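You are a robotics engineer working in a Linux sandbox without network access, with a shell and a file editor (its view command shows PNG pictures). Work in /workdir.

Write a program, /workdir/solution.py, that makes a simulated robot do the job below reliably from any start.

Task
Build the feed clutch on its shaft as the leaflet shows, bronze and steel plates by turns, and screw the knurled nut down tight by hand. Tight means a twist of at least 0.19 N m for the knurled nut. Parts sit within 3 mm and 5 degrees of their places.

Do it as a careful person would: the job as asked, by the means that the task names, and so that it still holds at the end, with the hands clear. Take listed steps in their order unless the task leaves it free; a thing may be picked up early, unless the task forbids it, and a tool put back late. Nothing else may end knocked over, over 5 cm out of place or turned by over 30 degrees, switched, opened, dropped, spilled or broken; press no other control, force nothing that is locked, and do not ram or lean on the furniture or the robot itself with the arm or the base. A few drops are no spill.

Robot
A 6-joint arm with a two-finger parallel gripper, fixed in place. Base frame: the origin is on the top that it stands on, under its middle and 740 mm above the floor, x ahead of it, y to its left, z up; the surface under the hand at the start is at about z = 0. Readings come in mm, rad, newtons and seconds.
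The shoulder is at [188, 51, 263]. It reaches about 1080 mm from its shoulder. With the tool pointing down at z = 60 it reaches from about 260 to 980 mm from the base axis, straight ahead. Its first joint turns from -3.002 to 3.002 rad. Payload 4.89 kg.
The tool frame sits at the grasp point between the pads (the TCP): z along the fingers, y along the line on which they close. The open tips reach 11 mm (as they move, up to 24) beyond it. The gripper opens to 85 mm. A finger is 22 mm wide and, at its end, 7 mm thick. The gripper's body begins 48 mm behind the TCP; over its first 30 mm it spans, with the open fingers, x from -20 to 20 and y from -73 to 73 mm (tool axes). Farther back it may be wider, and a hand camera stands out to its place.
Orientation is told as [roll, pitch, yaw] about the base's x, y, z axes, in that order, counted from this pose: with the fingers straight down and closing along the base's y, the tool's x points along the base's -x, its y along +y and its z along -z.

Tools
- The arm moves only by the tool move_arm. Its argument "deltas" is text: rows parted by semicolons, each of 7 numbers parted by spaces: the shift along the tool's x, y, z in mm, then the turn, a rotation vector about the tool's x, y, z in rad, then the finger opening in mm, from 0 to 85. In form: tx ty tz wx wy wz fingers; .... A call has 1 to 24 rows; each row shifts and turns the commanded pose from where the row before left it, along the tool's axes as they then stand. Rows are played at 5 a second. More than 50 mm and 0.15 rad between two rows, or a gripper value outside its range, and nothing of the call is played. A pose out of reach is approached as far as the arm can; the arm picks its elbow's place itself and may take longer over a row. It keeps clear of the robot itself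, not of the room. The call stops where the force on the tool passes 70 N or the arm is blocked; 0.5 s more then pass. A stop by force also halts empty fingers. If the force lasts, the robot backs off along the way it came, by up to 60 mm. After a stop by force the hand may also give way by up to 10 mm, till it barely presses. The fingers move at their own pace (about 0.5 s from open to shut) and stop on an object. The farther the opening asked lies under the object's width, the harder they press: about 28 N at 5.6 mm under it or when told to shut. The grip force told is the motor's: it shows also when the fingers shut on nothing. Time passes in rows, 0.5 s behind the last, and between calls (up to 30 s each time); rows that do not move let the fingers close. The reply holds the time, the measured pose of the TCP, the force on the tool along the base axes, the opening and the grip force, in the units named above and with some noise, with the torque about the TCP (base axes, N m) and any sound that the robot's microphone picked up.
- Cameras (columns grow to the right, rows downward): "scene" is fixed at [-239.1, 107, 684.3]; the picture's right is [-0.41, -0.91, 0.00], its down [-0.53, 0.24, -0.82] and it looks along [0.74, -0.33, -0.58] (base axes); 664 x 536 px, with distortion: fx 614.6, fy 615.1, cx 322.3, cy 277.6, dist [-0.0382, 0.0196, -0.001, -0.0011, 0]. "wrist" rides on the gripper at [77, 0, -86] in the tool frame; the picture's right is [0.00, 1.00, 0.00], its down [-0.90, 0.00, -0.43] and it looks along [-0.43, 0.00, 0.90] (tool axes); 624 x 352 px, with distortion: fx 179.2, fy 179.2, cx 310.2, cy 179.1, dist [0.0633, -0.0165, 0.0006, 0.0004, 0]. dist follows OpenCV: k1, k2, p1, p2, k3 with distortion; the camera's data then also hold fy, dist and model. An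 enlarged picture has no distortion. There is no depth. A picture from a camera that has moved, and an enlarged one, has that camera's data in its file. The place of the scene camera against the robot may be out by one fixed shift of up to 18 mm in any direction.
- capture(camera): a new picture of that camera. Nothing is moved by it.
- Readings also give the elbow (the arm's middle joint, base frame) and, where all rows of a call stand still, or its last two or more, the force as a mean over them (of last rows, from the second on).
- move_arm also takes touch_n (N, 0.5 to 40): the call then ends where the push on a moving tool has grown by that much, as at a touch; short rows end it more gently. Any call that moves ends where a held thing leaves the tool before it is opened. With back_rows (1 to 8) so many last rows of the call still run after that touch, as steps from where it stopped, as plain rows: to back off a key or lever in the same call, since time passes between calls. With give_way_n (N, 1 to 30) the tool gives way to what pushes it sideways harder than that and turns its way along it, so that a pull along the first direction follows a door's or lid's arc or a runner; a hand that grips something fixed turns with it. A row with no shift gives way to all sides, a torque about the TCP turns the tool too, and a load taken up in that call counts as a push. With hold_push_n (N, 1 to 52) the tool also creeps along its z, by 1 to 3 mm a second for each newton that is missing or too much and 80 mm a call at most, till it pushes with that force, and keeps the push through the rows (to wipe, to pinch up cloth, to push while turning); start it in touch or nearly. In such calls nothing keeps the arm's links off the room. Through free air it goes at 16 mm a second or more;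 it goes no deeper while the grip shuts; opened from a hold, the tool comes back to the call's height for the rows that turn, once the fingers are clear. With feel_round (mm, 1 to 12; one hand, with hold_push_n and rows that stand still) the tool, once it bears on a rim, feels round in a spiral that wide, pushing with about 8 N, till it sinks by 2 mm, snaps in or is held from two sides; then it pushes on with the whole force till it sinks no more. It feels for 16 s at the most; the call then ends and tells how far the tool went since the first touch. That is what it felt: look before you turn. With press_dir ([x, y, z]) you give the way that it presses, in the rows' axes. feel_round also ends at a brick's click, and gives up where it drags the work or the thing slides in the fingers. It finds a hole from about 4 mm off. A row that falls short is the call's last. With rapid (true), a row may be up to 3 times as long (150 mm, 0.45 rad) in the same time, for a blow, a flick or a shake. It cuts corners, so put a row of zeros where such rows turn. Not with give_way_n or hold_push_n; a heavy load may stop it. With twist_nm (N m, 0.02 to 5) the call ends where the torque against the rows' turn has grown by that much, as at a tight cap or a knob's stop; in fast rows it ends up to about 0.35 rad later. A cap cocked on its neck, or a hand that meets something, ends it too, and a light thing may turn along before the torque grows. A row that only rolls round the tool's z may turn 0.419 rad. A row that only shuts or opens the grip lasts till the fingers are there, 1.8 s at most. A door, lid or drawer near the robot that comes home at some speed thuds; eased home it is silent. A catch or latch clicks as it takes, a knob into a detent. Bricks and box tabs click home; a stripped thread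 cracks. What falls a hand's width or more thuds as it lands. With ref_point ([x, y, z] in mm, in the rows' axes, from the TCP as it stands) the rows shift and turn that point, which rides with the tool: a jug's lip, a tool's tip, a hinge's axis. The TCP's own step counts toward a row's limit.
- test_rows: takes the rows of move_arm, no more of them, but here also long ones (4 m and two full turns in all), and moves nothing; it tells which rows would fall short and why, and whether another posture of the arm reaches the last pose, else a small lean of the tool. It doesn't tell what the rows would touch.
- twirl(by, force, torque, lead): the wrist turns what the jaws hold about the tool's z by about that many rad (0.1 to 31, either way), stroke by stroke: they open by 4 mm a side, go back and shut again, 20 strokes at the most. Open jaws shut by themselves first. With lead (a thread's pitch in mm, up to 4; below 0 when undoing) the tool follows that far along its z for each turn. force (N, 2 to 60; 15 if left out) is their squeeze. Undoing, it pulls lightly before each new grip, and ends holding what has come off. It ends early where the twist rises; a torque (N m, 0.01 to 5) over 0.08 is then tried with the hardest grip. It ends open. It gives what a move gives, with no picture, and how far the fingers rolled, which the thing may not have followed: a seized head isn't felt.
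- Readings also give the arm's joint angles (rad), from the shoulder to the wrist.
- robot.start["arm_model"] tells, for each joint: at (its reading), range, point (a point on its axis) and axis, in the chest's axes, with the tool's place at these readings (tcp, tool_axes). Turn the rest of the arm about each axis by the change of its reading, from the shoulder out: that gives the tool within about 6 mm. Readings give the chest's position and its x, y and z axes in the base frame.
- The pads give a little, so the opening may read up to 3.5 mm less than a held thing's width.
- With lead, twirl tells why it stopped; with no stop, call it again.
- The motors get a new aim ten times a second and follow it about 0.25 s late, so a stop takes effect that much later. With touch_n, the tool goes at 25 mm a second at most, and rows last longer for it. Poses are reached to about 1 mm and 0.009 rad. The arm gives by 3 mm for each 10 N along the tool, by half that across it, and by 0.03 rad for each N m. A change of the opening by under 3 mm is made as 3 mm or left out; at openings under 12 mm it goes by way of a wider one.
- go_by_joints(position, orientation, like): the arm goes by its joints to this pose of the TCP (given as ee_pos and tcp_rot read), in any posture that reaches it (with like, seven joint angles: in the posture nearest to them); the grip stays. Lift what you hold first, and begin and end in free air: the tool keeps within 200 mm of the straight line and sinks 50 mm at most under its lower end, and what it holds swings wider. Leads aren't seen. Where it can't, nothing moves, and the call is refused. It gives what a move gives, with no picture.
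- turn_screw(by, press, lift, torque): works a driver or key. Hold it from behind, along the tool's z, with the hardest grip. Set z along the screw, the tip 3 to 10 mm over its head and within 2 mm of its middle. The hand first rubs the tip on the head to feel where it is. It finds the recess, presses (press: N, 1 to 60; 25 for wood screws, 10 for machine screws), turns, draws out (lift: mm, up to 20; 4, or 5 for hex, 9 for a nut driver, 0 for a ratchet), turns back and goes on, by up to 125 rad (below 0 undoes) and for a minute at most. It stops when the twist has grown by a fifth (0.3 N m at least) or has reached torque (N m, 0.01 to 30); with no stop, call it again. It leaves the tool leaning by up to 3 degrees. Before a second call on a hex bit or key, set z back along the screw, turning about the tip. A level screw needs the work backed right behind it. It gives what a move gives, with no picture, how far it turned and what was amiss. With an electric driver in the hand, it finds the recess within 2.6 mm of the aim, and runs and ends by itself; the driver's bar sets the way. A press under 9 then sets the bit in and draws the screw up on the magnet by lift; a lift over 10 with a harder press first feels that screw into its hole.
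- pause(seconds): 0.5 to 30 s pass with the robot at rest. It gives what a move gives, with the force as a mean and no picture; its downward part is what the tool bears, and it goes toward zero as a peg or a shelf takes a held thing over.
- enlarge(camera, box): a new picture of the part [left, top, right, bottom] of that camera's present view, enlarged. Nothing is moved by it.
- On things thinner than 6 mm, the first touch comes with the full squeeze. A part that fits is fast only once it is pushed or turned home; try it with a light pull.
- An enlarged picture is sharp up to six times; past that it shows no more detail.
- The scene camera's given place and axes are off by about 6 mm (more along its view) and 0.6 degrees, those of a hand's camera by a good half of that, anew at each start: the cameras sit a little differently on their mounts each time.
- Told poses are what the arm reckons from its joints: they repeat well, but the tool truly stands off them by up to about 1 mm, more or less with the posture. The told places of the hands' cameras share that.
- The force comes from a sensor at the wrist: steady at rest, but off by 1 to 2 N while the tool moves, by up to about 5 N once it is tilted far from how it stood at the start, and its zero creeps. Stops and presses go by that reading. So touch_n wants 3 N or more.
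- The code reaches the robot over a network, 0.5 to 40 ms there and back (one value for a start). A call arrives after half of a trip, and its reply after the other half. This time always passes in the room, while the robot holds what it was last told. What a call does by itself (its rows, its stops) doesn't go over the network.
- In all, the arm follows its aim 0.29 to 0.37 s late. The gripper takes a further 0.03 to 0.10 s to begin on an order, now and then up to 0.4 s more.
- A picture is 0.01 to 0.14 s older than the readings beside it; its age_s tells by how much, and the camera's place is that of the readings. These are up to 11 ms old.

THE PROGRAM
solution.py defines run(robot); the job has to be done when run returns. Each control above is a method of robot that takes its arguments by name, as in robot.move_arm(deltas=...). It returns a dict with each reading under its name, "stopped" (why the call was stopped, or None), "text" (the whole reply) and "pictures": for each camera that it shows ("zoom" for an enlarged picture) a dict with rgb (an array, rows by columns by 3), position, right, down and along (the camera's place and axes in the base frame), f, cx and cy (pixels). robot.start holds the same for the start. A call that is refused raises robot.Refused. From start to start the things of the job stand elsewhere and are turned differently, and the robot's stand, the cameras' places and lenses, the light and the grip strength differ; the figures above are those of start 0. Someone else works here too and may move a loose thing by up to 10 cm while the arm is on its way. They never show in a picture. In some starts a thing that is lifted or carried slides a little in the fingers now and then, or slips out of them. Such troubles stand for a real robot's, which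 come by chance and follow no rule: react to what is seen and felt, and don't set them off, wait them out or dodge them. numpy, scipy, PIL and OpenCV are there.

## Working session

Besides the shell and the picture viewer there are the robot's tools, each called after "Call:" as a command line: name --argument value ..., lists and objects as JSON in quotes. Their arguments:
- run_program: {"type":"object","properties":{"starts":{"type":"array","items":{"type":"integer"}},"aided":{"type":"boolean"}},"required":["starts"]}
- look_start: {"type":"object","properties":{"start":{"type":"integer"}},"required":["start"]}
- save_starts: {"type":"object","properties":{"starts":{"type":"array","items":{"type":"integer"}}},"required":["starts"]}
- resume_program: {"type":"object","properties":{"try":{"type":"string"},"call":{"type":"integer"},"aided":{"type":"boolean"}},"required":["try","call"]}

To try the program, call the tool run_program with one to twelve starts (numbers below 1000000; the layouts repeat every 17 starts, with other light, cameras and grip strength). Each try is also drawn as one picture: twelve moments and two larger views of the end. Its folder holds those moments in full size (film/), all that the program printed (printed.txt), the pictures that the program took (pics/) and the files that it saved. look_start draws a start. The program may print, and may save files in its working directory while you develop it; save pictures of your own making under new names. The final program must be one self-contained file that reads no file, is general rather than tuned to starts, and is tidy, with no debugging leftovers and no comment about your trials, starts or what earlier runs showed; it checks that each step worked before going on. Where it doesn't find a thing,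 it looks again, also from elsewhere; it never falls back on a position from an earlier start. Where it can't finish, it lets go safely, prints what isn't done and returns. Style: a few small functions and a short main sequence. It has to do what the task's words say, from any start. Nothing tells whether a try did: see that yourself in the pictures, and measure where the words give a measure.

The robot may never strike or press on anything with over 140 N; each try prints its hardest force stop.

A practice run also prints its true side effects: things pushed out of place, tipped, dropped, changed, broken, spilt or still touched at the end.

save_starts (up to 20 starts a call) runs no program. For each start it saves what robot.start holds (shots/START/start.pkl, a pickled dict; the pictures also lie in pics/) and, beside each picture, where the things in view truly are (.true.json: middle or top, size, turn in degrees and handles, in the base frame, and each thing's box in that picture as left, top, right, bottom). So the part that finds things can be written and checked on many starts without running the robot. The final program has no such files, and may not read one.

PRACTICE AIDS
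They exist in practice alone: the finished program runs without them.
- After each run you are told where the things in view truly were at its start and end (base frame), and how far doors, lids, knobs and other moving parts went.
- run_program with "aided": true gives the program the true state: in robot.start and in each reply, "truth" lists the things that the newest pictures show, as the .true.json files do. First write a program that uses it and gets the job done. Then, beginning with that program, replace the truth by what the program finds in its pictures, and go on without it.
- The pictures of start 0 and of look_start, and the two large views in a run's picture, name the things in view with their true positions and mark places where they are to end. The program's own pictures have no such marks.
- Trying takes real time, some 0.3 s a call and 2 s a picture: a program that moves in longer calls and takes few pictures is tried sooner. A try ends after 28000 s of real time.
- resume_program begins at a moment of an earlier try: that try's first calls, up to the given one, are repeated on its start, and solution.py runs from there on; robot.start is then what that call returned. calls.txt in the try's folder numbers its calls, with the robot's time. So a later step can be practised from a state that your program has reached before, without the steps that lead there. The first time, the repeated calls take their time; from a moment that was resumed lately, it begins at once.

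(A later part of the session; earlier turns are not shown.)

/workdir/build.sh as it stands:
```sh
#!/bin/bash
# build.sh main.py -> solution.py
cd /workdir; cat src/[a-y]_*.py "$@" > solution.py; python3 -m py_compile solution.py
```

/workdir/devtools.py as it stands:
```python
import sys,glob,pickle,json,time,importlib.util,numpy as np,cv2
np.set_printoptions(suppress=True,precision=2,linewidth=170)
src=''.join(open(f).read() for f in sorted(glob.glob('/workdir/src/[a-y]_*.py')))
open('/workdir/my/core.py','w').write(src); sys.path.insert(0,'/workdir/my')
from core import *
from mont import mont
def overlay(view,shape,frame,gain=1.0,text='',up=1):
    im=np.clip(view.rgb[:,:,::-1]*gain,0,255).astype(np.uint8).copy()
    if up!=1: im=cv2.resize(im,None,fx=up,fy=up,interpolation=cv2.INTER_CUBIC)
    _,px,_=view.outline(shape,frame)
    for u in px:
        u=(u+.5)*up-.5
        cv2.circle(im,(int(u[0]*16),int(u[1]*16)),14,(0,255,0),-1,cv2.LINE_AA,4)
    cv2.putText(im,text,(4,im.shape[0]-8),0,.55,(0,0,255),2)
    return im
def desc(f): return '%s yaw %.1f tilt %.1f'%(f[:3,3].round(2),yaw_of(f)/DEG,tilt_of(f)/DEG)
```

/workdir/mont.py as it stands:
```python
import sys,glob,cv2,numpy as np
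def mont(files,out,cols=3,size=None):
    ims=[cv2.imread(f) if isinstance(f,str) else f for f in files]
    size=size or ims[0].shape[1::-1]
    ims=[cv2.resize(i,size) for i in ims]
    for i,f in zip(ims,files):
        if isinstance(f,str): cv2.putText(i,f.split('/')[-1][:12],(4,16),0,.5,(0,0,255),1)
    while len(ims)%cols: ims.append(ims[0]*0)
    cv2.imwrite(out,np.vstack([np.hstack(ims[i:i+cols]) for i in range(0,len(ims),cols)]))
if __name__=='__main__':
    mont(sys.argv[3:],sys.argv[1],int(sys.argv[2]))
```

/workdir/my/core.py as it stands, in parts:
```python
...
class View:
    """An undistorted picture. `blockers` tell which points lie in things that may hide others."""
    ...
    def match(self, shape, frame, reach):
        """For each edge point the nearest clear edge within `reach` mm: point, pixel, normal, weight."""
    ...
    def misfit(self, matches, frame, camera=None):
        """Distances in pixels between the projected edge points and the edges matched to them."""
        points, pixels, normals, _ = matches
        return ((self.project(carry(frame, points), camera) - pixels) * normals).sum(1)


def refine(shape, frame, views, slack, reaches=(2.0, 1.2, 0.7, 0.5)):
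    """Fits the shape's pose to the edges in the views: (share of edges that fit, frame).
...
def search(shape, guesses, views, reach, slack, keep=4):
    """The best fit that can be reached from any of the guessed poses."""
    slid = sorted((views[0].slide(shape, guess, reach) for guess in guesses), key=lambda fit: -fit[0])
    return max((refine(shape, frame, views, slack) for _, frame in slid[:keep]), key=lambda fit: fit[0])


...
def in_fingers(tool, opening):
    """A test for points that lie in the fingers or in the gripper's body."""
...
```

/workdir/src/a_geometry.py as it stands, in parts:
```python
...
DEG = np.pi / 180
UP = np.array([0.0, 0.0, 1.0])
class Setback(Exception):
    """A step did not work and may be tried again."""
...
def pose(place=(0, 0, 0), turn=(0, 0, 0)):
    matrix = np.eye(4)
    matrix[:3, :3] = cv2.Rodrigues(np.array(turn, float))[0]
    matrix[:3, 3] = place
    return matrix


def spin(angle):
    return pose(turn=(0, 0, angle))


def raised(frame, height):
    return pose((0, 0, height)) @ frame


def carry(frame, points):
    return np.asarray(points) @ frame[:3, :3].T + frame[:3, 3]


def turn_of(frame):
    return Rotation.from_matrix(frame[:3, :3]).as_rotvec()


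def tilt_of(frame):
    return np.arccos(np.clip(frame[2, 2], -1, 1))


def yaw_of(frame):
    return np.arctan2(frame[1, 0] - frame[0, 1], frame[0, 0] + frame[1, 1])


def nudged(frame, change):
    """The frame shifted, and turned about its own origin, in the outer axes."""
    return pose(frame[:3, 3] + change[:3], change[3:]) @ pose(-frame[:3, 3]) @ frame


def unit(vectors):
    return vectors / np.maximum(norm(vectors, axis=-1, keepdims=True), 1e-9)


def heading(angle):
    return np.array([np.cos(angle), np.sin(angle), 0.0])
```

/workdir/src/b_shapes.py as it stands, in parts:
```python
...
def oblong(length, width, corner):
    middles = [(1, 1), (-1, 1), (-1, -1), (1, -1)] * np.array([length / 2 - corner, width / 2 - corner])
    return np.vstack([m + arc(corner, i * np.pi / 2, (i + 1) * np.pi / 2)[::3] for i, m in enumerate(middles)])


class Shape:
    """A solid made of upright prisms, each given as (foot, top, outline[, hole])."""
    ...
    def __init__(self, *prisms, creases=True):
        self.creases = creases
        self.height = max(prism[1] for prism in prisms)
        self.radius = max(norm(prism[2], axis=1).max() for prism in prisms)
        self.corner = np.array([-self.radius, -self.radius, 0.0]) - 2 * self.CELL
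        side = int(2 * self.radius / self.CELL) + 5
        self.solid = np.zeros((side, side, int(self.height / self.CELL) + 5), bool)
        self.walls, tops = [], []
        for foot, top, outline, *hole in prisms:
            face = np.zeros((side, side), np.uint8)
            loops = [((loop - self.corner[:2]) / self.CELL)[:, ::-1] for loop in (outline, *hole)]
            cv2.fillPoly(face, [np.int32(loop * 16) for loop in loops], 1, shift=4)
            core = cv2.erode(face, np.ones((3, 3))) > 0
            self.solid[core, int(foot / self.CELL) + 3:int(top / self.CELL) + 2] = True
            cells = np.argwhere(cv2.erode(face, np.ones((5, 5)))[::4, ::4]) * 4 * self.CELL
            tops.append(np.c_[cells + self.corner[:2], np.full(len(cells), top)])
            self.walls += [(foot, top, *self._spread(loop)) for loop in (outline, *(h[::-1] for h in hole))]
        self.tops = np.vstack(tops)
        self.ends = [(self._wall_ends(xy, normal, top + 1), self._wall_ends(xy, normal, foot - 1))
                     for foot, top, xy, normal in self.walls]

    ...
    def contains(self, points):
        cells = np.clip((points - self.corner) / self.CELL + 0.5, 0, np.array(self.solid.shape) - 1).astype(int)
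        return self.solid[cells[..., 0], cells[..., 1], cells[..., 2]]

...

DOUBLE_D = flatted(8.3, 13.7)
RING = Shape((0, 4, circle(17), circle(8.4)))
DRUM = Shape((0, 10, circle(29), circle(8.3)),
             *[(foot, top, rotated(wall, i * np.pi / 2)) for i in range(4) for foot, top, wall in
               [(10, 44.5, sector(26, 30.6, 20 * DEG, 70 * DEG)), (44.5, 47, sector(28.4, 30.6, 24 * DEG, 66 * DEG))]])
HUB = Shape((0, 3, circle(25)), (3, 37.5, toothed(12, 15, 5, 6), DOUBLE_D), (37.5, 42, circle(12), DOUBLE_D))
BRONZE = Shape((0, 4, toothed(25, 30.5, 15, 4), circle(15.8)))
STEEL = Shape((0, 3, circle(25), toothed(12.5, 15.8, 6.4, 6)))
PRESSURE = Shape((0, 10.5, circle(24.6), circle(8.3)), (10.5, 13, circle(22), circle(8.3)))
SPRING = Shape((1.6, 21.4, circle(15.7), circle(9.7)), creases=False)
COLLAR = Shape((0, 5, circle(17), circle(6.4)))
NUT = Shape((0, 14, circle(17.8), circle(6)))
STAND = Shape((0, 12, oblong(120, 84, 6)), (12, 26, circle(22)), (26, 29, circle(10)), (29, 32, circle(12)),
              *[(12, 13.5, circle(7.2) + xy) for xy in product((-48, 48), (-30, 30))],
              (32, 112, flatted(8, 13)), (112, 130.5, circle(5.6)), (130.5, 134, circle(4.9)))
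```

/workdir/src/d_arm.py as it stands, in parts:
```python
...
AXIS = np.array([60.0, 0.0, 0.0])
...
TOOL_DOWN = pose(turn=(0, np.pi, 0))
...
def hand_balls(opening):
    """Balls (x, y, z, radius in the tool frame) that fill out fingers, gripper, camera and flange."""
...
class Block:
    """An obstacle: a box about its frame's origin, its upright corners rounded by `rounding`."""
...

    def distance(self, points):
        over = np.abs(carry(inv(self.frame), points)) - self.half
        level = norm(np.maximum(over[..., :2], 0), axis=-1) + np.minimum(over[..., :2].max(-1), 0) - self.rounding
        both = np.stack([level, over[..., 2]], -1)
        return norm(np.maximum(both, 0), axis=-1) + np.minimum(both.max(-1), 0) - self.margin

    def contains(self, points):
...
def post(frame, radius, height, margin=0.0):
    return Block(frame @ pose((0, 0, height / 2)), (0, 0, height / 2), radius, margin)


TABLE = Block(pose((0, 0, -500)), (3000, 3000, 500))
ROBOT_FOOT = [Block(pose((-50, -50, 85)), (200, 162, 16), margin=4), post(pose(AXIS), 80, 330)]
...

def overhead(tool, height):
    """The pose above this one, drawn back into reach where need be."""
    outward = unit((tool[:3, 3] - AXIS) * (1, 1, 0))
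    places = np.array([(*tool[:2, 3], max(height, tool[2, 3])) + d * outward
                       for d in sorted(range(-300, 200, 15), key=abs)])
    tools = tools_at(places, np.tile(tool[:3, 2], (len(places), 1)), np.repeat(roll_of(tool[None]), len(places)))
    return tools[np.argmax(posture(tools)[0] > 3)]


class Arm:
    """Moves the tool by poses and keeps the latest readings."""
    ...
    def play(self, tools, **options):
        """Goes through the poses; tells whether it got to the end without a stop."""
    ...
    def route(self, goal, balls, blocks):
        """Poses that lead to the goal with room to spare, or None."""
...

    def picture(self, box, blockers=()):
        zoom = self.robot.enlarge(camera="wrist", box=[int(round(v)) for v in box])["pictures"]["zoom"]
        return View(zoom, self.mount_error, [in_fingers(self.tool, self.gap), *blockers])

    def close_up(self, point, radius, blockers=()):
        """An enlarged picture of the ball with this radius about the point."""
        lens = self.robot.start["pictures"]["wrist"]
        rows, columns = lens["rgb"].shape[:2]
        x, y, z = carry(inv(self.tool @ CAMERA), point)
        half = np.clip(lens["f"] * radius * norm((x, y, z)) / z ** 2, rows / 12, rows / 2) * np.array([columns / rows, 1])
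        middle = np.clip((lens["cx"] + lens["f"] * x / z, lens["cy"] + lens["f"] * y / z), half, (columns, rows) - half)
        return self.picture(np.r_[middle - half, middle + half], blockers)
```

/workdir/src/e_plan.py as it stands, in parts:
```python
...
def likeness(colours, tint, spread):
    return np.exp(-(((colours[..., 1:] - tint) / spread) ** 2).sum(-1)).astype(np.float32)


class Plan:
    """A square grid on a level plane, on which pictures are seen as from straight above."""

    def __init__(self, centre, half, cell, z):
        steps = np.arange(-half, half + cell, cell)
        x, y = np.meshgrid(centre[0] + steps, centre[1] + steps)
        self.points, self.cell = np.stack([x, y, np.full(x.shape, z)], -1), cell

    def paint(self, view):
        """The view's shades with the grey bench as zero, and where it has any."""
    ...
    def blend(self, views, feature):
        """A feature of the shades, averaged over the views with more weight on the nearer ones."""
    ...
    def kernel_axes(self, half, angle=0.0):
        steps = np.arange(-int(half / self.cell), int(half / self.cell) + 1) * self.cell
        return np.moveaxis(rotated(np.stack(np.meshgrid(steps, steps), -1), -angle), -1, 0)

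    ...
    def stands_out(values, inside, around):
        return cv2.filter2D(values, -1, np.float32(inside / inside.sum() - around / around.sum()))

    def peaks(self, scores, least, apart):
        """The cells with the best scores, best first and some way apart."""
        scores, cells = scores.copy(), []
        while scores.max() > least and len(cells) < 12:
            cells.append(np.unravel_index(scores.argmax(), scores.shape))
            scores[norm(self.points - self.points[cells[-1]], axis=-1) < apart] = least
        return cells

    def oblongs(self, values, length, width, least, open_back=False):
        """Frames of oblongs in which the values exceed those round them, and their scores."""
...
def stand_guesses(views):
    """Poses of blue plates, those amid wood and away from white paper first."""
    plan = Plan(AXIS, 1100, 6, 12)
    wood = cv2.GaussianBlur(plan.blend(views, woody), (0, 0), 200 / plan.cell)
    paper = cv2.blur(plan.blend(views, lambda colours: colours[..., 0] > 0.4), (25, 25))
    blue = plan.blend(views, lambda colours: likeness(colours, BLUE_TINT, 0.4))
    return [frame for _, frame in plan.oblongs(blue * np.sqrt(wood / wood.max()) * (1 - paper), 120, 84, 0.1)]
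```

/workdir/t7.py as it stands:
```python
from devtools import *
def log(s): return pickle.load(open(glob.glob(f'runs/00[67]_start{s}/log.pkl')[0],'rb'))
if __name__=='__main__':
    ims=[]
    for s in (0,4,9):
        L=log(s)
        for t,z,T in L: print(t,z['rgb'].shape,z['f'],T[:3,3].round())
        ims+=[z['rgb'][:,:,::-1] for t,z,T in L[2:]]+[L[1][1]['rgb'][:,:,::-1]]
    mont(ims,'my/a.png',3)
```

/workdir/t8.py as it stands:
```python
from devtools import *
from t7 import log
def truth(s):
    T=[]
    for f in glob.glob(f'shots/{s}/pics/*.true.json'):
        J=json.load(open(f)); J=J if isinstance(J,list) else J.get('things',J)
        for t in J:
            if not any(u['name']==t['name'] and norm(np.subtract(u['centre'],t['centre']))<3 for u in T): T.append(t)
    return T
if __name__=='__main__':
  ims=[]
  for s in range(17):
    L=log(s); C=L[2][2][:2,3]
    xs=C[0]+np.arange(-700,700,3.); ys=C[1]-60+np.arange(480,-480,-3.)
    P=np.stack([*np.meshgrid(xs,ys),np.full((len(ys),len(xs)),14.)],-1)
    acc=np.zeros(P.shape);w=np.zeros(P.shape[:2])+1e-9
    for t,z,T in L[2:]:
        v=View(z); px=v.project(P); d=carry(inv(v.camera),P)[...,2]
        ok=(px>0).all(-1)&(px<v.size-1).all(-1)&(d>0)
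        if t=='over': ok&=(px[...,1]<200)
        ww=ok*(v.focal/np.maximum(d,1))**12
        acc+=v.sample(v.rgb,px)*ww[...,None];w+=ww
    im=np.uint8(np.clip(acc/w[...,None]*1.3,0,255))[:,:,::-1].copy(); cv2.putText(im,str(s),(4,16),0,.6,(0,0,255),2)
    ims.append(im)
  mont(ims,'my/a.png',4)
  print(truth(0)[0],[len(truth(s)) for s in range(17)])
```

View /workdir/my/a.png

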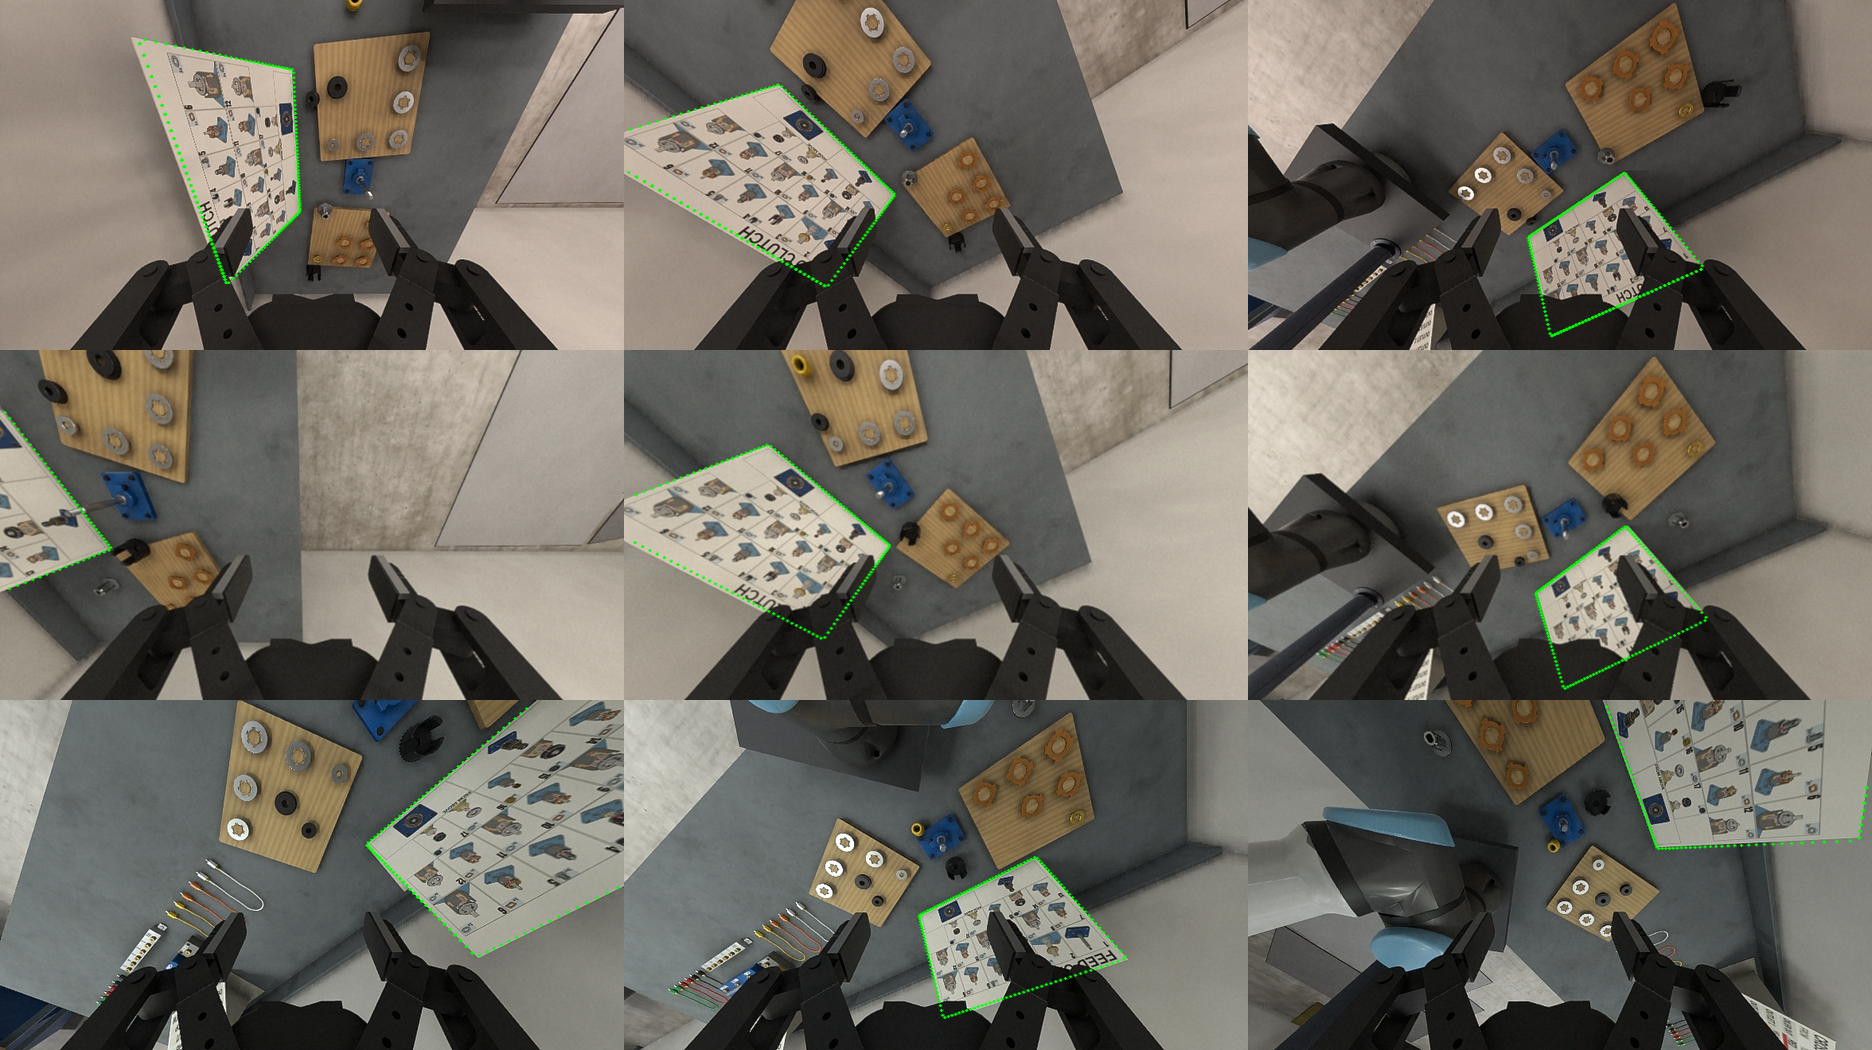

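```bash
cd /workdir && cat >> src/b_shapes.py <<'E'
BOARD = Shape((0, 14, oblong(280, 260, 6)))


@dataclass(eq=False)
class Kind:
    """What is known of one kind of part beforehand."""
    name: str
    shape: Shape
    tint: tuple = (0.03, 0.03)      # red over green and green over blue, against the grey bench
    light: tuple = (-0.3, 9)        # range of its lightness, likewise
    folds: int = 0                  # it looks the same so many times in a turn; 0 if round


THRUST_RING = Kind("thrust ring", RING, (0.23, 0.70), (-0.7, 9))
CLUTCH_DRUM = Kind("clutch drum", DRUM, light=(-9, -0.4), folds=4)
SPLINED_HUB = Kind("splined hub", HUB, light=(-9, 9), folds=2)
BRONZE_PLATE = Kind("bronze plate", BRONZE, (0.44, 0.67), (-0.7, 9), folds=4)
STEEL_PLATE = Kind("steel plate", STEEL, folds=6)
PRESSURE_PLATE = Kind("pressure plate", PRESSURE, light=(-9, -0.25))
CLUTCH_SPRING = Kind("clutch spring", SPRING, (0.23, 1.0), (-1.2, 9))
SPRING_COLLAR = Kind("spring collar", COLLAR)
KNURLED_NUT = Kind("knurled nut", NUT, light=(-9, -0.25))
ORDER = [THRUST_RING, CLUTCH_DRUM, SPLINED_HUB, *[BRONZE_PLATE, STEEL_PLATE] * 4, BRONZE_PLATE,
         PRESSURE_PLATE, CLUTCH_SPRING, SPRING_COLLAR, KNURLED_NUT]
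E
cat >> src/e_plan.py <<'E'


def sightings(view, plan, kinds):
    """Patches that have the colour and size of a kind of part: (strength, kind, place)."""
    colours, seen = plan.paint(view)
    ground = cv2.medianBlur(np.uint8(np.clip(colours * 100 + 128, 0, 255)), int(60 / plan.cell) * 2 + 1) / 100 - 1.28
    odd = np.clip(norm((colours - ground) * (1, 2, 2), axis=-1) / 0.3 - 0.3, 0, 1) * seen
    radii = np.hypot(*plan.kernel_axes(45))
    found = []
    for kind in kinds:
        lit = (colours[..., 0] > kind.light[0]) & (colours[..., 0] < kind.light[1])
        values = np.float32(odd * lit * likeness(colours, kind.tint, 0.14 + 0.2 * kind.tint[1] ** 2))
        beyond = radii - kind.shape.radius
        scores = plan.stands_out(values, beyond < 0, (beyond > 3) & (beyond < 12))
        found += [(scores[cell], kind, plan.points[cell]) for cell in plan.peaks(scores, 0.15, 45)]
    return found
E
cat > t11.py <<'E'
from devtools import *
from t7 import log
from t8 import truth
KINDS=list(dict.fromkeys(ORDER))
def kind_of(name): return [k for k in KINDS if k.name.split()[-1] in name and k.name.split()[0] in name][0]
if __name__=='__main__':
  res={k:[] for k in KINDS};fa={k:[] for k in KINDS}
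  for s in range(17):
    T=[(kind_of(u['name']),np.array(u['centre'])) for u in truth(s) if 'board' not in u['name']]
    S=[]
    for t,z,tool in log(s)[4:]:
        v=View(z); S+=sightings(v,Plan(v.camera[:3,3],420,2.5,22),KINDS)
    for k,c in T:
        m=[(a,norm((p-c)[:2])) for a,kk,p in S if kk is k and norm((p-c)[:2])<25]
        res[k].append(max(m) if m else (0,0))
        if not m: print('miss',s,k.name,c)
    for a,k,p in S:
        if not any(kk is k and norm((p-c)[:2])<25 for kk,c in T): fa[k].append((a,any(norm((p-c)[:2])<25 for kk,c in T)))
  for k in KINDS:
    r=np.array(res[k]);f=np.array(fa[k]+[(0,0),(0,1)]);print('%-15s'%k.name,np.sort(r[:,0])[[0,1,2,8,-1]],'err %.0f'%r[:,1].max(),'other',f[:,1].sum(),np.percentile(f[f[:,1]>0,0],[50,100]),'false',(1-f[:,1]).sum(),np.percentile(f[f[:,1]==0,0],[50,90,100]))
E
time python3 t11.py
```

```text
miss 1 splined hub [ 989. -435.   21.]
miss 2 knurled nut [ 306. -528.    7.]
miss 8 splined hub [ 629. -334.   28.]
miss 9 splined hub [ 893. -404.   28.]
miss 10 splined hub [ 996. -342.   21.]
miss 11 splined hub [ 963. -320.   21.]
miss 14 splined hub [ 846. -426.   21.]
miss 15 thrust ring [116. 545.  26.]
miss 15 bronze plate [-12. 418.  26.]
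miss 15 bronze plate [ 52. 481.  26.]
miss 16 splined hub [ 837. -537.   21.]
thrust ring     [0.   0.68 0.69 0.71 0.75] err 9 other 173.0 [0.19 0.28] false 57.0 [0.18 0.21 0.23]
clutch drum     [0.48 0.54 0.54 0.63 0.74] err 21 other 65.0 [0.36 0.52] false 130.0 [0.25 0.46 0.58]
splined hub     [0.   0.   0.   0.32 0.5 ] err 20 other 216.0 [0.56 0.78] false 383.0 [0.36 0.49 0.6 ]
bronze plate    [0.   0.   0.54 0.56 0.63] err 11 other 16.0 [0.16 0.16] false 5.0 [0.18 0.24 0.24]
steel plate     [0.44 0.5  0.51 0.62 0.71] err 10 other 55.0 [0.33 0.49] false 372.0 [0.29 0.48 0.61]
pressure plate  [0.63 0.68 0.69 0.74 0.81] err 8 other 70.0 [0.43 0.82] false 335.0 [0.23 0.45 0.61]
clutch spring   [0.36 0.47 0.5  0.56 0.68] err 12 other 19.0 [0.44 0.48] false 2.0 [0.09 0.16 0.17]
spring collar   [0.76 0.76 0.77 0.79 0.83] err 11 other 103.0 [0.26 0.48] false 465.0 [0.38 0.53 0.66]
knurled nut     [0.   0.52 0.55 0.64 0.82] err 21 other 74.0 [0.39 0.64] false 470.0 [0.29 0.46 0.66]
real	0m15.351s
user	0m13.330s
sys	0m2.250s
```

```bash
cd /workdir && python3 - <<'E'
import re
p='src/e_plan.py'; s=open(p).read()
s=s.replace('''def sightings(view, plan, kinds):
    """Patches that have the colour and size of a kind of part: (strength, kind, place)."""
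    colours, seen = plan.paint(view)
''','''def sightings(view, plan, kinds, hidden):
    """Patches that have the colour and size of a kind of part: (strength, kind, place)."""
    colours, seen = plan.paint(view)
    colours[hidden], seen[hidden] = 0, False
''')
s=s.replace("plan.peaks(scores, 0.15, 45)]","plan.peaks(scores, kind.plain, 45)]").replace("len(cells) < 12","len(cells) < 20")
open(p,'w').write(s)
p='src/b_shapes.py'; s=open(p).read()
s=s.replace('''    folds: int = 0 ''','''    plain: float = 0.33             # how plainly it shows against what it lies on, at the least
    folds: int = 0 ''').replace("HUB, light=(-9, 9), folds=2","HUB, light=(-9, 9), plain=0.12, folds=2").replace('(0.23, 1.0), (-1.2, 9))','(0.23, 1.0), (-1.2, 9), plain=0.2)')
s=s.replace('''        self.tops = np.vstack(tops)
''','''        self.rims = np.vstack([np.c_[xy, np.full(len(xy), z)] for *heights, xy, _ in self.walls for z in heights])
''').replace('''        self.walls, tops = [], []''','''        self.walls = []''').replace('''            cells = np.argwhere(cv2.erode(face, np.ones((5, 5)))[::4, ::4]) * 4 * self.CELL
            tops.append(np.c_[cells + self.corner[:2], np.full(len(cells), top)])
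''','')
open(p,'w').write(s)
p='src/a_geometry.py'; s=open(p).read()
s=s.replace('''def nudged(''','''def upright(frame):
    return pose(frame[:3, 3], (0, 0, yaw_of(frame)))


def nudged(''').replace('''def heading(''','''def apart(a, b):
    """The level distance between two points."""
    return norm((a - b)[..., :2], axis=-1)


def heading(''')
open(p,'w').write(s)
p='src/d_arm.py'; s=open(p).read()
s=s.replace('''    def close_up(''','''    def panorama(self):
        """Two pictures that span the camera's view ahead of the fingers."""
        rows, columns = self.robot.start["pictures"]["wrist"]["rgb"].shape[:2]
        return [self.picture((left * columns, 0, (left + 0.58) * columns, 0.58 * rows)) for left in (0, 0.42)]

    def close_up(''')
s=s.replace('''    def picture(self''','''    def travel(self, goal, blocks, load=np.empty((0, 4))):
        """Goes to the goal round the blocks. `load` holds balls that fill out what is in the fingers."""
        tools = self.route(goal, np.vstack([hand_balls(self.gap), hand_balls(self.opening), load]), blocks)
        if tools is None:
            raise Setback("there is no free way to the next pose")
        if not self.play(tools):
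            raise Setback(f"the arm stopped on its way ({self.reply['stopped']})")

    def picture(self''')
s=s.replace('''def overhead(''','''def looking_down(place, yaw):
    return pose(place, (0, 0, yaw)) @ TOOL_DOWN


def overhead(''')
open(p,'w').write(s)
E
cat > src/f_bench.py <<'E'


@dataclass(eq=False)
class Part:
    kind: Kind
    frame: np.ndarray

    @property
    def middle(self):
        return carry(self.frame, UP * self.kind.shape.height / 2)

    def block(self, margin=3.0):
        return post(self.frame, self.kind.shape.radius, self.kind.shape.height, margin)

    def hides(self, points):
        return self.kind.shape.contains(carry(inv(self.frame), points))


class Bench:
    """What is known of the things on the bench."""

    PEDESTAL = 24.0

    def __init__(self):
        self.stand = None
        self.boards, self.leaflet, self.pegs = [], [], []
        self.loose, self.stack = [], []

    def floors(self):
        plates = [Block(raised(board, 7), (134, 124, 7), 6) for board in self.boards]
        return plates + ([] if self.stand is None else [Block(raised(self.stand, 6), (54, 36, 6), 6)])

    def fixtures(self):
        return [TABLE, *ROBOT_FOOT, *self.leaflet, *self.floors(), *self.pegs]

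    def shaft(self):
        if self.stand is None:
            return []
        bolts = [post(self.stand @ pose((x, y, 0)), 7, 19) for x, y in product((-48, 48), (-30, 30))]
        return [post(self.stand, 22, 27), post(self.stand, 8, SHAFT_TOP), *bolts]

    def obstacles(self, but=None):
        parts = [part.block() for part in self.loose if part is not but] + [part.block(0) for part in self.stack]
        return self.fixtures() + self.shaft() + parts

    def supports(self, kind, place, doubt):
        """The heights on which a part may rest at a place that is known to within `doubt`."""
        gaps = [(floor.distance(np.r_[place[:2], -50 + floor.half[2]] + UP * 50, level=True), 2 * floor.half[2])
                for floor in self.floors()]
        heights = [top for gap, top in gaps if gap < doubt] + [0.0] * all(gap > -doubt for gap, _ in gaps)
        return heights + [self.PEDESTAL] * (kind.shape.height < 6 and BOARD.height in heights)

    def rested(self, kind, frame, eye):
        """The pose shifted along the line of sight till the part rests on the nearest support."""
        lowest = frame[:3, 3]
        if tilt_of(frame) < 6 * DEG:
            frame = upright(frame)
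        else:
            lowest = min(carry(frame, kind.shape.rims), key=lambda point: point[2])
        drop = min((height - lowest[2] for height in self.supports(kind, lowest, 6)), key=abs)
        sight = frame[:3, 3] - eye
        return pose(sight * drop / sight[2]) @ frame

    def postures(self, kind, place, toppled):
        """Poses in which a part may lie about a place."""
        shape = kind.shape
        turns = np.arange(0, 2 * np.pi / max(kind.folds, 1), 12 * DEG)[:8] if kind.folds else [0]
        heights = self.supports(kind, place, 20)
        poses = [pose((*place[:2], z), (0, 0, turn)) for z in heights for turn in turns]
        on_edge = any(abs(floor.distance(place, level=True)) < shape.radius + 15 for floor in self.floors())
        tilts = (22, 45, 90, 180) if toppled else (22, 45) if on_edge and shape.height > 6 else ()
        for tilt, way, turn in product(tilts, range(0, 360, 30), turns[:3:2]):
            leaning = pose(place, heading(way * DEG) * tilt * DEG) @ pose(-UP * shape.height / 2, (0, 0, turn))
            poses.append(raised(leaning, min(heights) - carry(leaning, shape.rims)[:, 2].min()))
        return poses

    def fit(self, kind, guesses, views, reach, depth=2.0):
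        """Fits a part to the views from the guessed poses: (score, part)."""
        slack = (9, 9, depth, 0.2, 0.2, 0.3)
        score, frame = search(kind.shape, guesses, views, reach, slack)
        if kind.folds:
            turns = np.arange(0, 2 * np.pi / kind.folds, 10 * DEG)
            score, frame = search(kind.shape, [frame @ spin(turn) for turn in turns], views, 3, slack)
        return score, Part(kind, self.rested(kind, frame, views[0].camera[:3, 3]))

    def out_of_sight(self, points, eye):
        """Which points on the bench lie in or behind fixed things, or far from the job."""
        rays = points[..., None, :] + np.linspace(0, 0.7, 15)[:, None] * (eye - points)[..., None, :]
        hidden = np.min([block.distance(rays).min(-1) for block in (*ROBOT_FOOT, *self.leaflet)], 0) < 10
        near_job = np.min([floor.distance(points, level=True) for floor in self.floors()], 0) < 230
        return hidden | ~near_job | (apart(points, self.stand[:3, 3]) < 30)


def leaflet_blocks(edge):
    """The two leaves of the standing leaflet, from the frame of its lower front edge."""
    front = edge @ pose(turn=(60 * DEG, 0, 0)) @ pose((0, 158, -4))
    back = edge @ pose((0, 220, 0), (104 * DEG, 0, 0)) @ pose((0, 140, 0))
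    return [Block(front, (211, 158, 4), margin=2), Block(back, (211, 140, 4), margin=10)]
E
python3 - <<'E'
p='/workdir/src/f_bench.py'; s=open(p).read()
s=s.replace('''        gaps = [(floor.distance(np.r_[place[:2], -50 + floor.half[2]] + UP * 50, level=True), 2 * floor.half[2])
                for floor in self.floors()]
''','''        gaps = [(floor.distance(place, level=True), 2 * floor.half[2]) for floor in self.floors()]
''')
open(p,'w').write(s)
p='/workdir/src/d_arm.py'; s=open(p).read()
s=s.replace('''    def distance(self, points):
        over = np.abs(carry(inv(self.frame), points)) - self.half
        level = norm(np.maximum(over[..., :2], 0), axis=-1) + np.minimum(over[..., :2].max(-1), 0) - self.rounding
        both = np.stack([level, over[..., 2]], -1)
        return norm(np.maximum(both, 0), axis=-1) + np.minimum(both.max(-1), 0) - self.margin
''','''    def distance(self, points, level=False):
        """How far the points lie outside it, or with `level` outside its ground plan."""
        def outside(a, b):
            return np.hypot(np.maximum(a, 0), np.maximum(b, 0)) + np.minimum(np.maximum(a, b), 0)

        x, y, z = np.moveaxis(np.abs(carry(inv(self.frame), points)) - self.half, -1, 0)
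        beside = outside(x, y) - self.rounding
        return (beside if level else outside(beside, z)) - self.margin
''')
open(p,'w').write(s)
p='/workdir/src/b_shapes.py'; s=open(p).read()
s=s.replace("DOUBLE_D = ","SHAFT_TOP = 134.0\nDOUBLE_D = ").replace("(130.5, 134, circle","(130.5, SHAFT_TOP, circle")
open(p,'w').write(s)
E
cat > src/g_survey.py <<'E'


# ------------------------------------------------------------ looking about

def visit(arm, bench, place, yaw):
    """Brings the tool, pointing down, as near to the place as it gets."""
    arm.travel(overhead(looking_down(place, yaw), place[2]), bench.obstacles())


def outward(place):
    return np.arctan2(*(place - AXIS)[1::-1])


def find_stand(arm, bench):
    """Finds the blue plate with the shaft, going round the robot if the first pictures do not show it."""
    views = [View(picture) for picture in arm.robot.start["pictures"].values()]
    for bearing in (0, -50, 50, -100, 100, -150, 150):
        for guess in stand_guesses(views)[:2]:
            place = guess[:3, 3]
            if not 250 < apart(place, AXIS) < 900:
                continue
            visit(arm, bench, place + 400 * UP, outward(place))
            view = arm.close_up(place + 50 * UP, 130)
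            turned = [guess @ spin(turn) for turn in np.arange(0, np.pi, 8 * DEG)]
            score, frame = search(STAND, turned, [view], 50, (20, 20, 3, 0.01, 0.01, 0.2))
            if score > 0.3:
                return upright(frame)
        visit(arm, bench, AXIS + 520 * heading(bearing * DEG) + 420 * UP, bearing * DEG)
        views = arm.panorama()
    raise Setback("the shaft is nowhere to be seen")


def calibrate(views, stand):
    """Fits the camera's seat on the hand and the stand's pose together: (mount error, stand)."""
    def unpack(values):
        return pose(values[:3], values[3:6]), pose((*values[6:8], 0), (0, 0, values[8]))

    def misses(values):
        error, frame = unpack(values)
        parts = [v.misfit(m, frame, v.told @ error) * np.sqrt(m[3]) for v, m in zip(views, matches)]
        return np.concatenate([*parts, values[:3] / 3, values[3:6] / 0.01])

    frames = [search(STAND, [stand], [view], 14, (9, 9, 9, 0.02, 0.02, 0.1))[1] for view in views]
    values = np.r_[np.zeros(6), stand[:2, 3], yaw_of(stand)]
    for reach in (1.0, 1.0, 0.7):
        matches = [view.match(STAND, frame, reach) for view, frame in zip(views, frames)]
        values = least_squares(misses, values, loss="cauchy", x_scale=[1, 1, 1, 0.01, 0.01, 0.01, 1, 1, 0.01]).x
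        error, stand = unpack(values)
        frames = [stand] * len(views)
        for view in views:
            view.camera = view.told @ error
    return error, stand


def find_furniture(bench, views):
    """Finds the two parts boards and the leaflet."""
    centre = bench.stand[:3, 3]
    plan = Plan(centre, 640, 4, BOARD.height)
    boards = plan.oblongs(plan.blend(views, woody), 280, 260, 0.4)[:2]
    bench.boards = [refine(BOARD, board, views, (6, 6, 0.1, 0.001, 0.001, 0.05), (6, 4, 2))[1] for _, board in boards]
    plan = Plan(centre, 520, 4, 0)
    sheets = plan.oblongs(plan.blend(views, lambda c: np.clip(c[..., 0] / 0.5, 0, 1)), 420, 60, 0.5, open_back=True)
    if len(boards) < 2 or not sheets:
        raise Setback("the parts boards or the leaflet are not to be seen")
    sheet = min((frame for _, frame in sheets), key=lambda frame: apart(frame[:3, 3], centre))
    bench.leaflet = leaflet_blocks(sheet @ pose((0, -30, 0)))


def study_stand(arm, bench):
    """Looks at the stand from all sides and two heights, and learns the bench and the camera from that."""
    stand = find_stand(arm, bench)
    place, rolls = stand[:3, 3] * (1, 1, 0), np.array([-135, -45, 45, 135]) * DEG
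    close, wide = [], []
    for yaw in outward(place) + rolls:
        visit(arm, bench, place + 340 * UP, yaw)
        close.append(arm.close_up(place + 50 * UP, 100))
        wide += arm.panorama()
    arm.mount_error, bench.stand = calibrate(close, stand)
    for view in wide:
        view.camera = view.told @ arm.mount_error
    find_furniture(bench, wide)
    place = bench.stand[:3, 3]
    for yaw in outward(place) + rolls[::-1]:
        visit(arm, bench, place + 170 * UP, yaw)
        close += [arm.close_up(place + 12 * UP, 75), arm.close_up(place + 110 * UP, 30)]
    arm.mount_error, bench.stand = calibrate(close, bench.stand)
    return close, wide


def lookouts(bench):
    """Places and headings from which the bench is searched, first along the row of boards, then beside it."""
    first, second = (board[:3, 3] for board in bench.boards)
    row = unit((second - first) * (1, 1, 0))
    row *= np.sign(row @ (first + second - 2 * AXIS)) or 1
    for aside, turn in ((0, 0), (130, 0.6), (-130, -0.6)):
        for along in (-450, -150, 150, 450)[::-1 if aside > 0 else 1]:
            place = (first + second) / 2 + along * row + aside * np.cross(UP, row)
            yield np.r_[place[:2], 330], np.arctan2(row[1], row[0]) + turn


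def identify(arm, bench, wanted, toppled):
    """Adds the parts that show from where the tool is to those known on the bench."""
    seen = []
    for view in arm.panorama():
        plan = Plan(view.camera[:3, 3], 400, 2.5, 22)
        hidden = bench.out_of_sight(plan.points[::3, ::3], view.camera[:3, 3])
        seen += sightings(view, plan, wanted, hidden.repeat(3, 0).repeat(3, 1)[:len(plan.points), :len(plan.points)])
    seen.sort(key=lambda sighting: -sighting[0])
    while seen:
        place = seen[0][2]
        here = {kind: at for _, kind, at in seen[::-1] if apart(at, place) < 25}
        seen = [sighting for sighting in seen if apart(sighting[2], place) >= 25]
        if any(apart(part.middle, place) < part.kind.shape.radius + 14 for part in bench.loose):
            continue
        view = arm.close_up(place, 55)
        fits = [bench.fit(kind, bench.postures(kind, at, toppled), [view], 20) for kind, at in here.items()]
        LOG.append(('fit', view, here, fits))
        score, part = max(fits, key=lambda fit: fit[0])
        if score > 0.3:
            bench.loose.append(part)


def survey(arm, bench, toppled=False):
    """Finds all the parts that are not yet on the shaft."""
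    wanted = ORDER[len(bench.stack):]
    bench.loose = []
    for place, yaw in lookouts(bench):
        visit(arm, bench, place, yaw)
        identify(arm, bench, set(wanted), toppled)
        if all(sum(part.kind is kind for part in bench.loose) >= wanted.count(kind) for kind in wanted):
            return
E
cat > m_survey.py <<'E'
import pickle,time
LOG=[]
def slim(v):
    return dict(rgb=v.rgb.astype(np.uint8),told=v.told,camera=v.camera,f=v.focal,c=v.centre)
def run(robot):
    arm,bench=Arm(robot),Bench(); out={}
    orig=arm.picture
    def pic(*a):
        v=orig(*a); v.tool=arm.tool.copy(); return v
    arm.picture=pic
    sl=lambda v: dict(slim(v),tool=v.tool)
    t=time.process_time()
    try:
        close,wide=study_stand(arm,bench)
        out.update(close=[sl(v) for v in close],wide=[sl(v) for v in wide],stand=bench.stand,err=arm.mount_error,boards=bench.boards,leaflet=[b.frame for b in bench.leaflet])
        print('stand',bench.stand[:2,3].round(2),round(yaw_of(bench.stand)/DEG,2),arm.mount_error[:3,3].round(2),turn_of(arm.mount_error).round(4),time.process_time()-t)
        survey(arm,bench)
    except Setback as e: print(e)
    print(len(bench.loose),len(LOG),time.process_time()-t)
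    out['fits']=[(sl(v),{k.name:a for k,a in here.items()},[(s,p.kind.name,p.frame) for s,p in fits]) for _,v,here,fits in LOG]
    pickle.dump(out,open('log.pkl','wb'))
E
./build.sh m_survey.py
```

```text
(no output)
```

Call:
run_program --starts '[0,15]'

```text
start 0: the program ran to its end; ended at 93 s after 179 calls; force stops 0; side effects: none; picture: runs/008_start0/film.png
truly, at the start (base frame, mm): thrust ring middle [864.0, -394.0, 26.0], turned 175.0 degrees; clutch drum middle [945.0, -409.0, 24.0], turned -70.0 degrees; splined hub middle [637.0, -376.0, 35.0], turned -137.0 degrees; lugged bronze plate middle [879.0, -214.0, 26.0], turned 159.0 degrees; splined steel plate middle [399.0, -184.0, 26.0], turned -158.0 degrees; lugged bronze plate middle [787.0, -207.0, 26.0], turned 167.0 degrees; splined steel plate middle [307.0, -192.0, 26.0], turned -124.0 degrees; lugged bronze plate middle [696.0, -199.0, 26.0], turned 175.0 degrees; splined steel plate middle [216.0, -201.0, 26.0], turned -90.0 degrees; lugged bronze plate middle [872.0, -304.0, 26.0], turned -177.0 degrees; splined steel plate middle [407.0, -274.0, 26.0], turned -56.0 degrees; lugged bronze plate middle [780.0, -296.0, 26.0], turned -169.0 degrees; pressure plate middle [274.0, -360.0, 21.0], turned -145.0 degrees; clutch spring middle [111.0, -335.0, 12.0], turned -101.0 degrees; spring collar middle [415.0, -363.0, 27.0], turned -175.0 degrees; knurled nut middle [299.0, -420.0, 15.0], turned 82.0 degrees
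truly, at the end (base frame, mm): thrust ring middle [864.0, -394.0, 26.0], turned 175.0 degrees; clutch drum middle [945.0, -409.0, 24.0], turned -70.0 degrees; splined hub middle [637.0, -376.0, 35.0], turned -137.0 degrees; lugged bronze plate middle [879.0, -214.0, 26.0], turned 159.0 degrees; splined steel plate middle [399.0, -184.0, 26.0], turned -158.0 degrees; lugged bronze plate middle [787.0, -207.0, 26.0], turned 167.0 degrees; splined steel plate middle [307.0, -192.0, 26.0], turned -124.0 degrees; lugged bronze plate middle [696.0, -199.0, 26.0], turned 175.0 degrees; splined steel plate middle [216.0, -201.0, 26.0], turned -90.0 degrees; lugged bronze plate middle [872.0, -304.0, 26.0], turned -177.0 degrees; splined steel plate middle [407.0, -274.0, 26.0], turned -56.0 degrees; lugged bronze plate middle [780.0, -296.0, 26.0], turned -169.0 degrees; pressure plate middle [274.0, -360.0, 21.0], turned -145.0 degrees; clutch spring middle [111.0, -335.0, 12.0], turned -101.0 degrees; spring collar middle [415.0, -363.0, 27.0], turned -175.0 degrees; knurled nut middle [299.0, -420.0, 15.0], turned 82.0 degrees
stand [ 519.37 -275.28] -163.6 [-23.76   4.6   -2.09] [-0.0007  0.1295 -0.2588] 3.875410009
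36 128 49.374129028

start 15: the program ran to its end; ended at 70 s after 81 calls; force stops 0; side effects: none; picture: runs/008_start15/film.png
truly, at the start (base frame, mm): thrust ring middle [116.0, 545.0, 26.0], turned -45.0 degrees; clutch drum middle [325.0, 274.0, 24.0], turned 112.0 degrees; lugged bronze plate middle [-12.0, 418.0, 26.0], turned -61.0 degrees; splined steel plate middle [319.0, -52.0, 26.0], turned -3.0 degrees; lugged bronze plate middle [53.0, 353.0, 26.0], turned -53.0 degrees; splined steel plate middle [405.0, -83.0, 26.0], turned 31.0 degrees; lugged bronze plate middle [118.0, 288.0, 26.0], turned -45.0 degrees; splined steel plate middle [492.0, -115.0, 26.0], turned 65.0 degrees; lugged bronze plate middle [52.0, 481.0, 26.0], turned -37.0 degrees; splined steel plate middle [350.0, 33.0, 26.0], turned 99.0 degrees; lugged bronze plate middle [117.0, 416.0, 26.0], turned -29.0 degrees; pressure plate middle [436.0, 1.0, 21.0], turned -20.0 degrees; clutch spring middle [240.0, 141.0, 18.0], turned 4.0 degrees; spring collar middle [381.0, 117.0, 27.0], turned -20.0 degrees; knurled nut middle [496.0, 53.0, 21.0], turned -103.0 degrees; parts board middle [434.0, -3.0, 14.0], turned -20.0 degrees
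truly, at the end (base frame, mm): thrust ring middle [116.0, 545.0, 26.0], turned -45.0 degrees; clutch drum middle [325.0, 274.0, 24.0], turned 112.0 degrees; splined hub middle [-72.0, 317.0, 21.0], turned 31.0 degrees; lugged bronze plate middle [-12.0, 418.0, 26.0], turned -61.0 degrees; splined steel plate middle [319.0, -52.0, 26.0], turned -3.0 degrees; lugged bronze plate middle [53.0, 353.0, 26.0], turned -53.0 degrees; splined steel plate middle [405.0, -83.0, 26.0], turned 31.0 degrees; lugged bronze plate middle [118.0, 288.0, 26.0], turned -45.0 degrees; splined steel plate middle [492.0, -115.0, 26.0], turned 65.0 degrees; lugged bronze plate middle [52.0, 481.0, 26.0], turned -37.0 degrees; splined steel plate middle [350.0, 33.0, 26.0], turned 99.0 degrees; lugged bronze plate middle [117.0, 416.0, 26.0], turned -29.0 degrees; pressure plate middle [436.0, 1.0, 21.0], turned -20.0 degrees; clutch spring middle [240.0, 141.0, 18.0], turned 4.0 degrees; spring collar middle [381.0, 117.0, 27.0], turned -20.0 degrees; knurled nut middle [496.0, 53.0, 21.0], turned -103.0 degrees
stand [251.67 208.45] 134.21 [ 4.46 -0.71 -2.83] [ 0.0053 -0.0057  0.0193] 5.509969336999999
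the arm stopped on its way (None)
10 32 16.740244984
```

```bash
cd /workdir && cat >> devtools.py <<'E'
def unslim(d,blockers=True,gap=85):
    T=d['told']
    v=View(dict(rgb=d['rgb'],position=T[:3,3],right=T[:3,0],down=T[:3,1],along=T[:3,2],f=d['f'],cx=d['c'][0],cy=d['c'][1]),blockers=[in_fingers(d['tool'],gap)])
    v.camera=d['camera'].copy(); v.tool=d['tool']; return v
def load(run,s,name='log.pkl'): return pickle.load(open(glob.glob(f'/workdir/runs/{run:03d}_start{s}/{name}')[0],'rb'))
E
cat > t12.py <<'E'
from devtools import *
L=load(8,0); V=[unslim(d) for d in L['close']]
ims=[]
for v in V:
    v.camera=v.told
    g=pose((519,-275,0))
    sc,f=search(STAND,[g@spin(t) for t in np.arange(0,np.pi,8*DEG)],[v],14,(9,9,9,.02,.02,.1))
    print('%.2f'%sc,desc(f)); ims.append(overlay(v,STAND,f,1.3))
mont(ims,'my/a.png',3)
E
python3 t12.py; tail -5 runs/008_start15/calls.txt | cut -c1-1500
```

```text
0.68 [ 519.95 -275.25   -4.15] yaw -0.2 tilt 0.2
0.61 [ 519.29 -275.59   -3.74] yaw -0.2 tilt 0.2
0.61 [ 519.53 -276.21   -4.1 ] yaw -0.2 tilt 0.4
0.61 [ 520.29 -276.14   -3.65] yaw -0.1 tilt 0.5
0.70 [ 519.27 -275.7    -4.16] yaw -0.2 tilt 0.4
0.78 [ 519.23 -275.74   -4.13] yaw -0.2 tilt 0.3
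0.69 [ 519.69 -274.96   -4.4 ] yaw -0.3 tilt 0.5
0.78 [ 519.47 -274.84   -3.98] yaw -0.2 tilt 0.4
0.65 [ 520.1  -275.23   -3.75] yaw -0.2 tilt 0.4
0.69 [ 520.2  -275.13   -3.61] yaw -0.1 tilt 0.3
0.74 [ 519.42 -275.71   -4.05] yaw -0.2 tilt 0.2
0.76 [ 519.34 -275.77   -4.13] yaw -0.1 tilt 0.2
77 66.3 s enlarge
78 66.8 s enlarge
79 67.0 s enlarge
80 67.5 s enlarge
81 69.8 s move_arm
```

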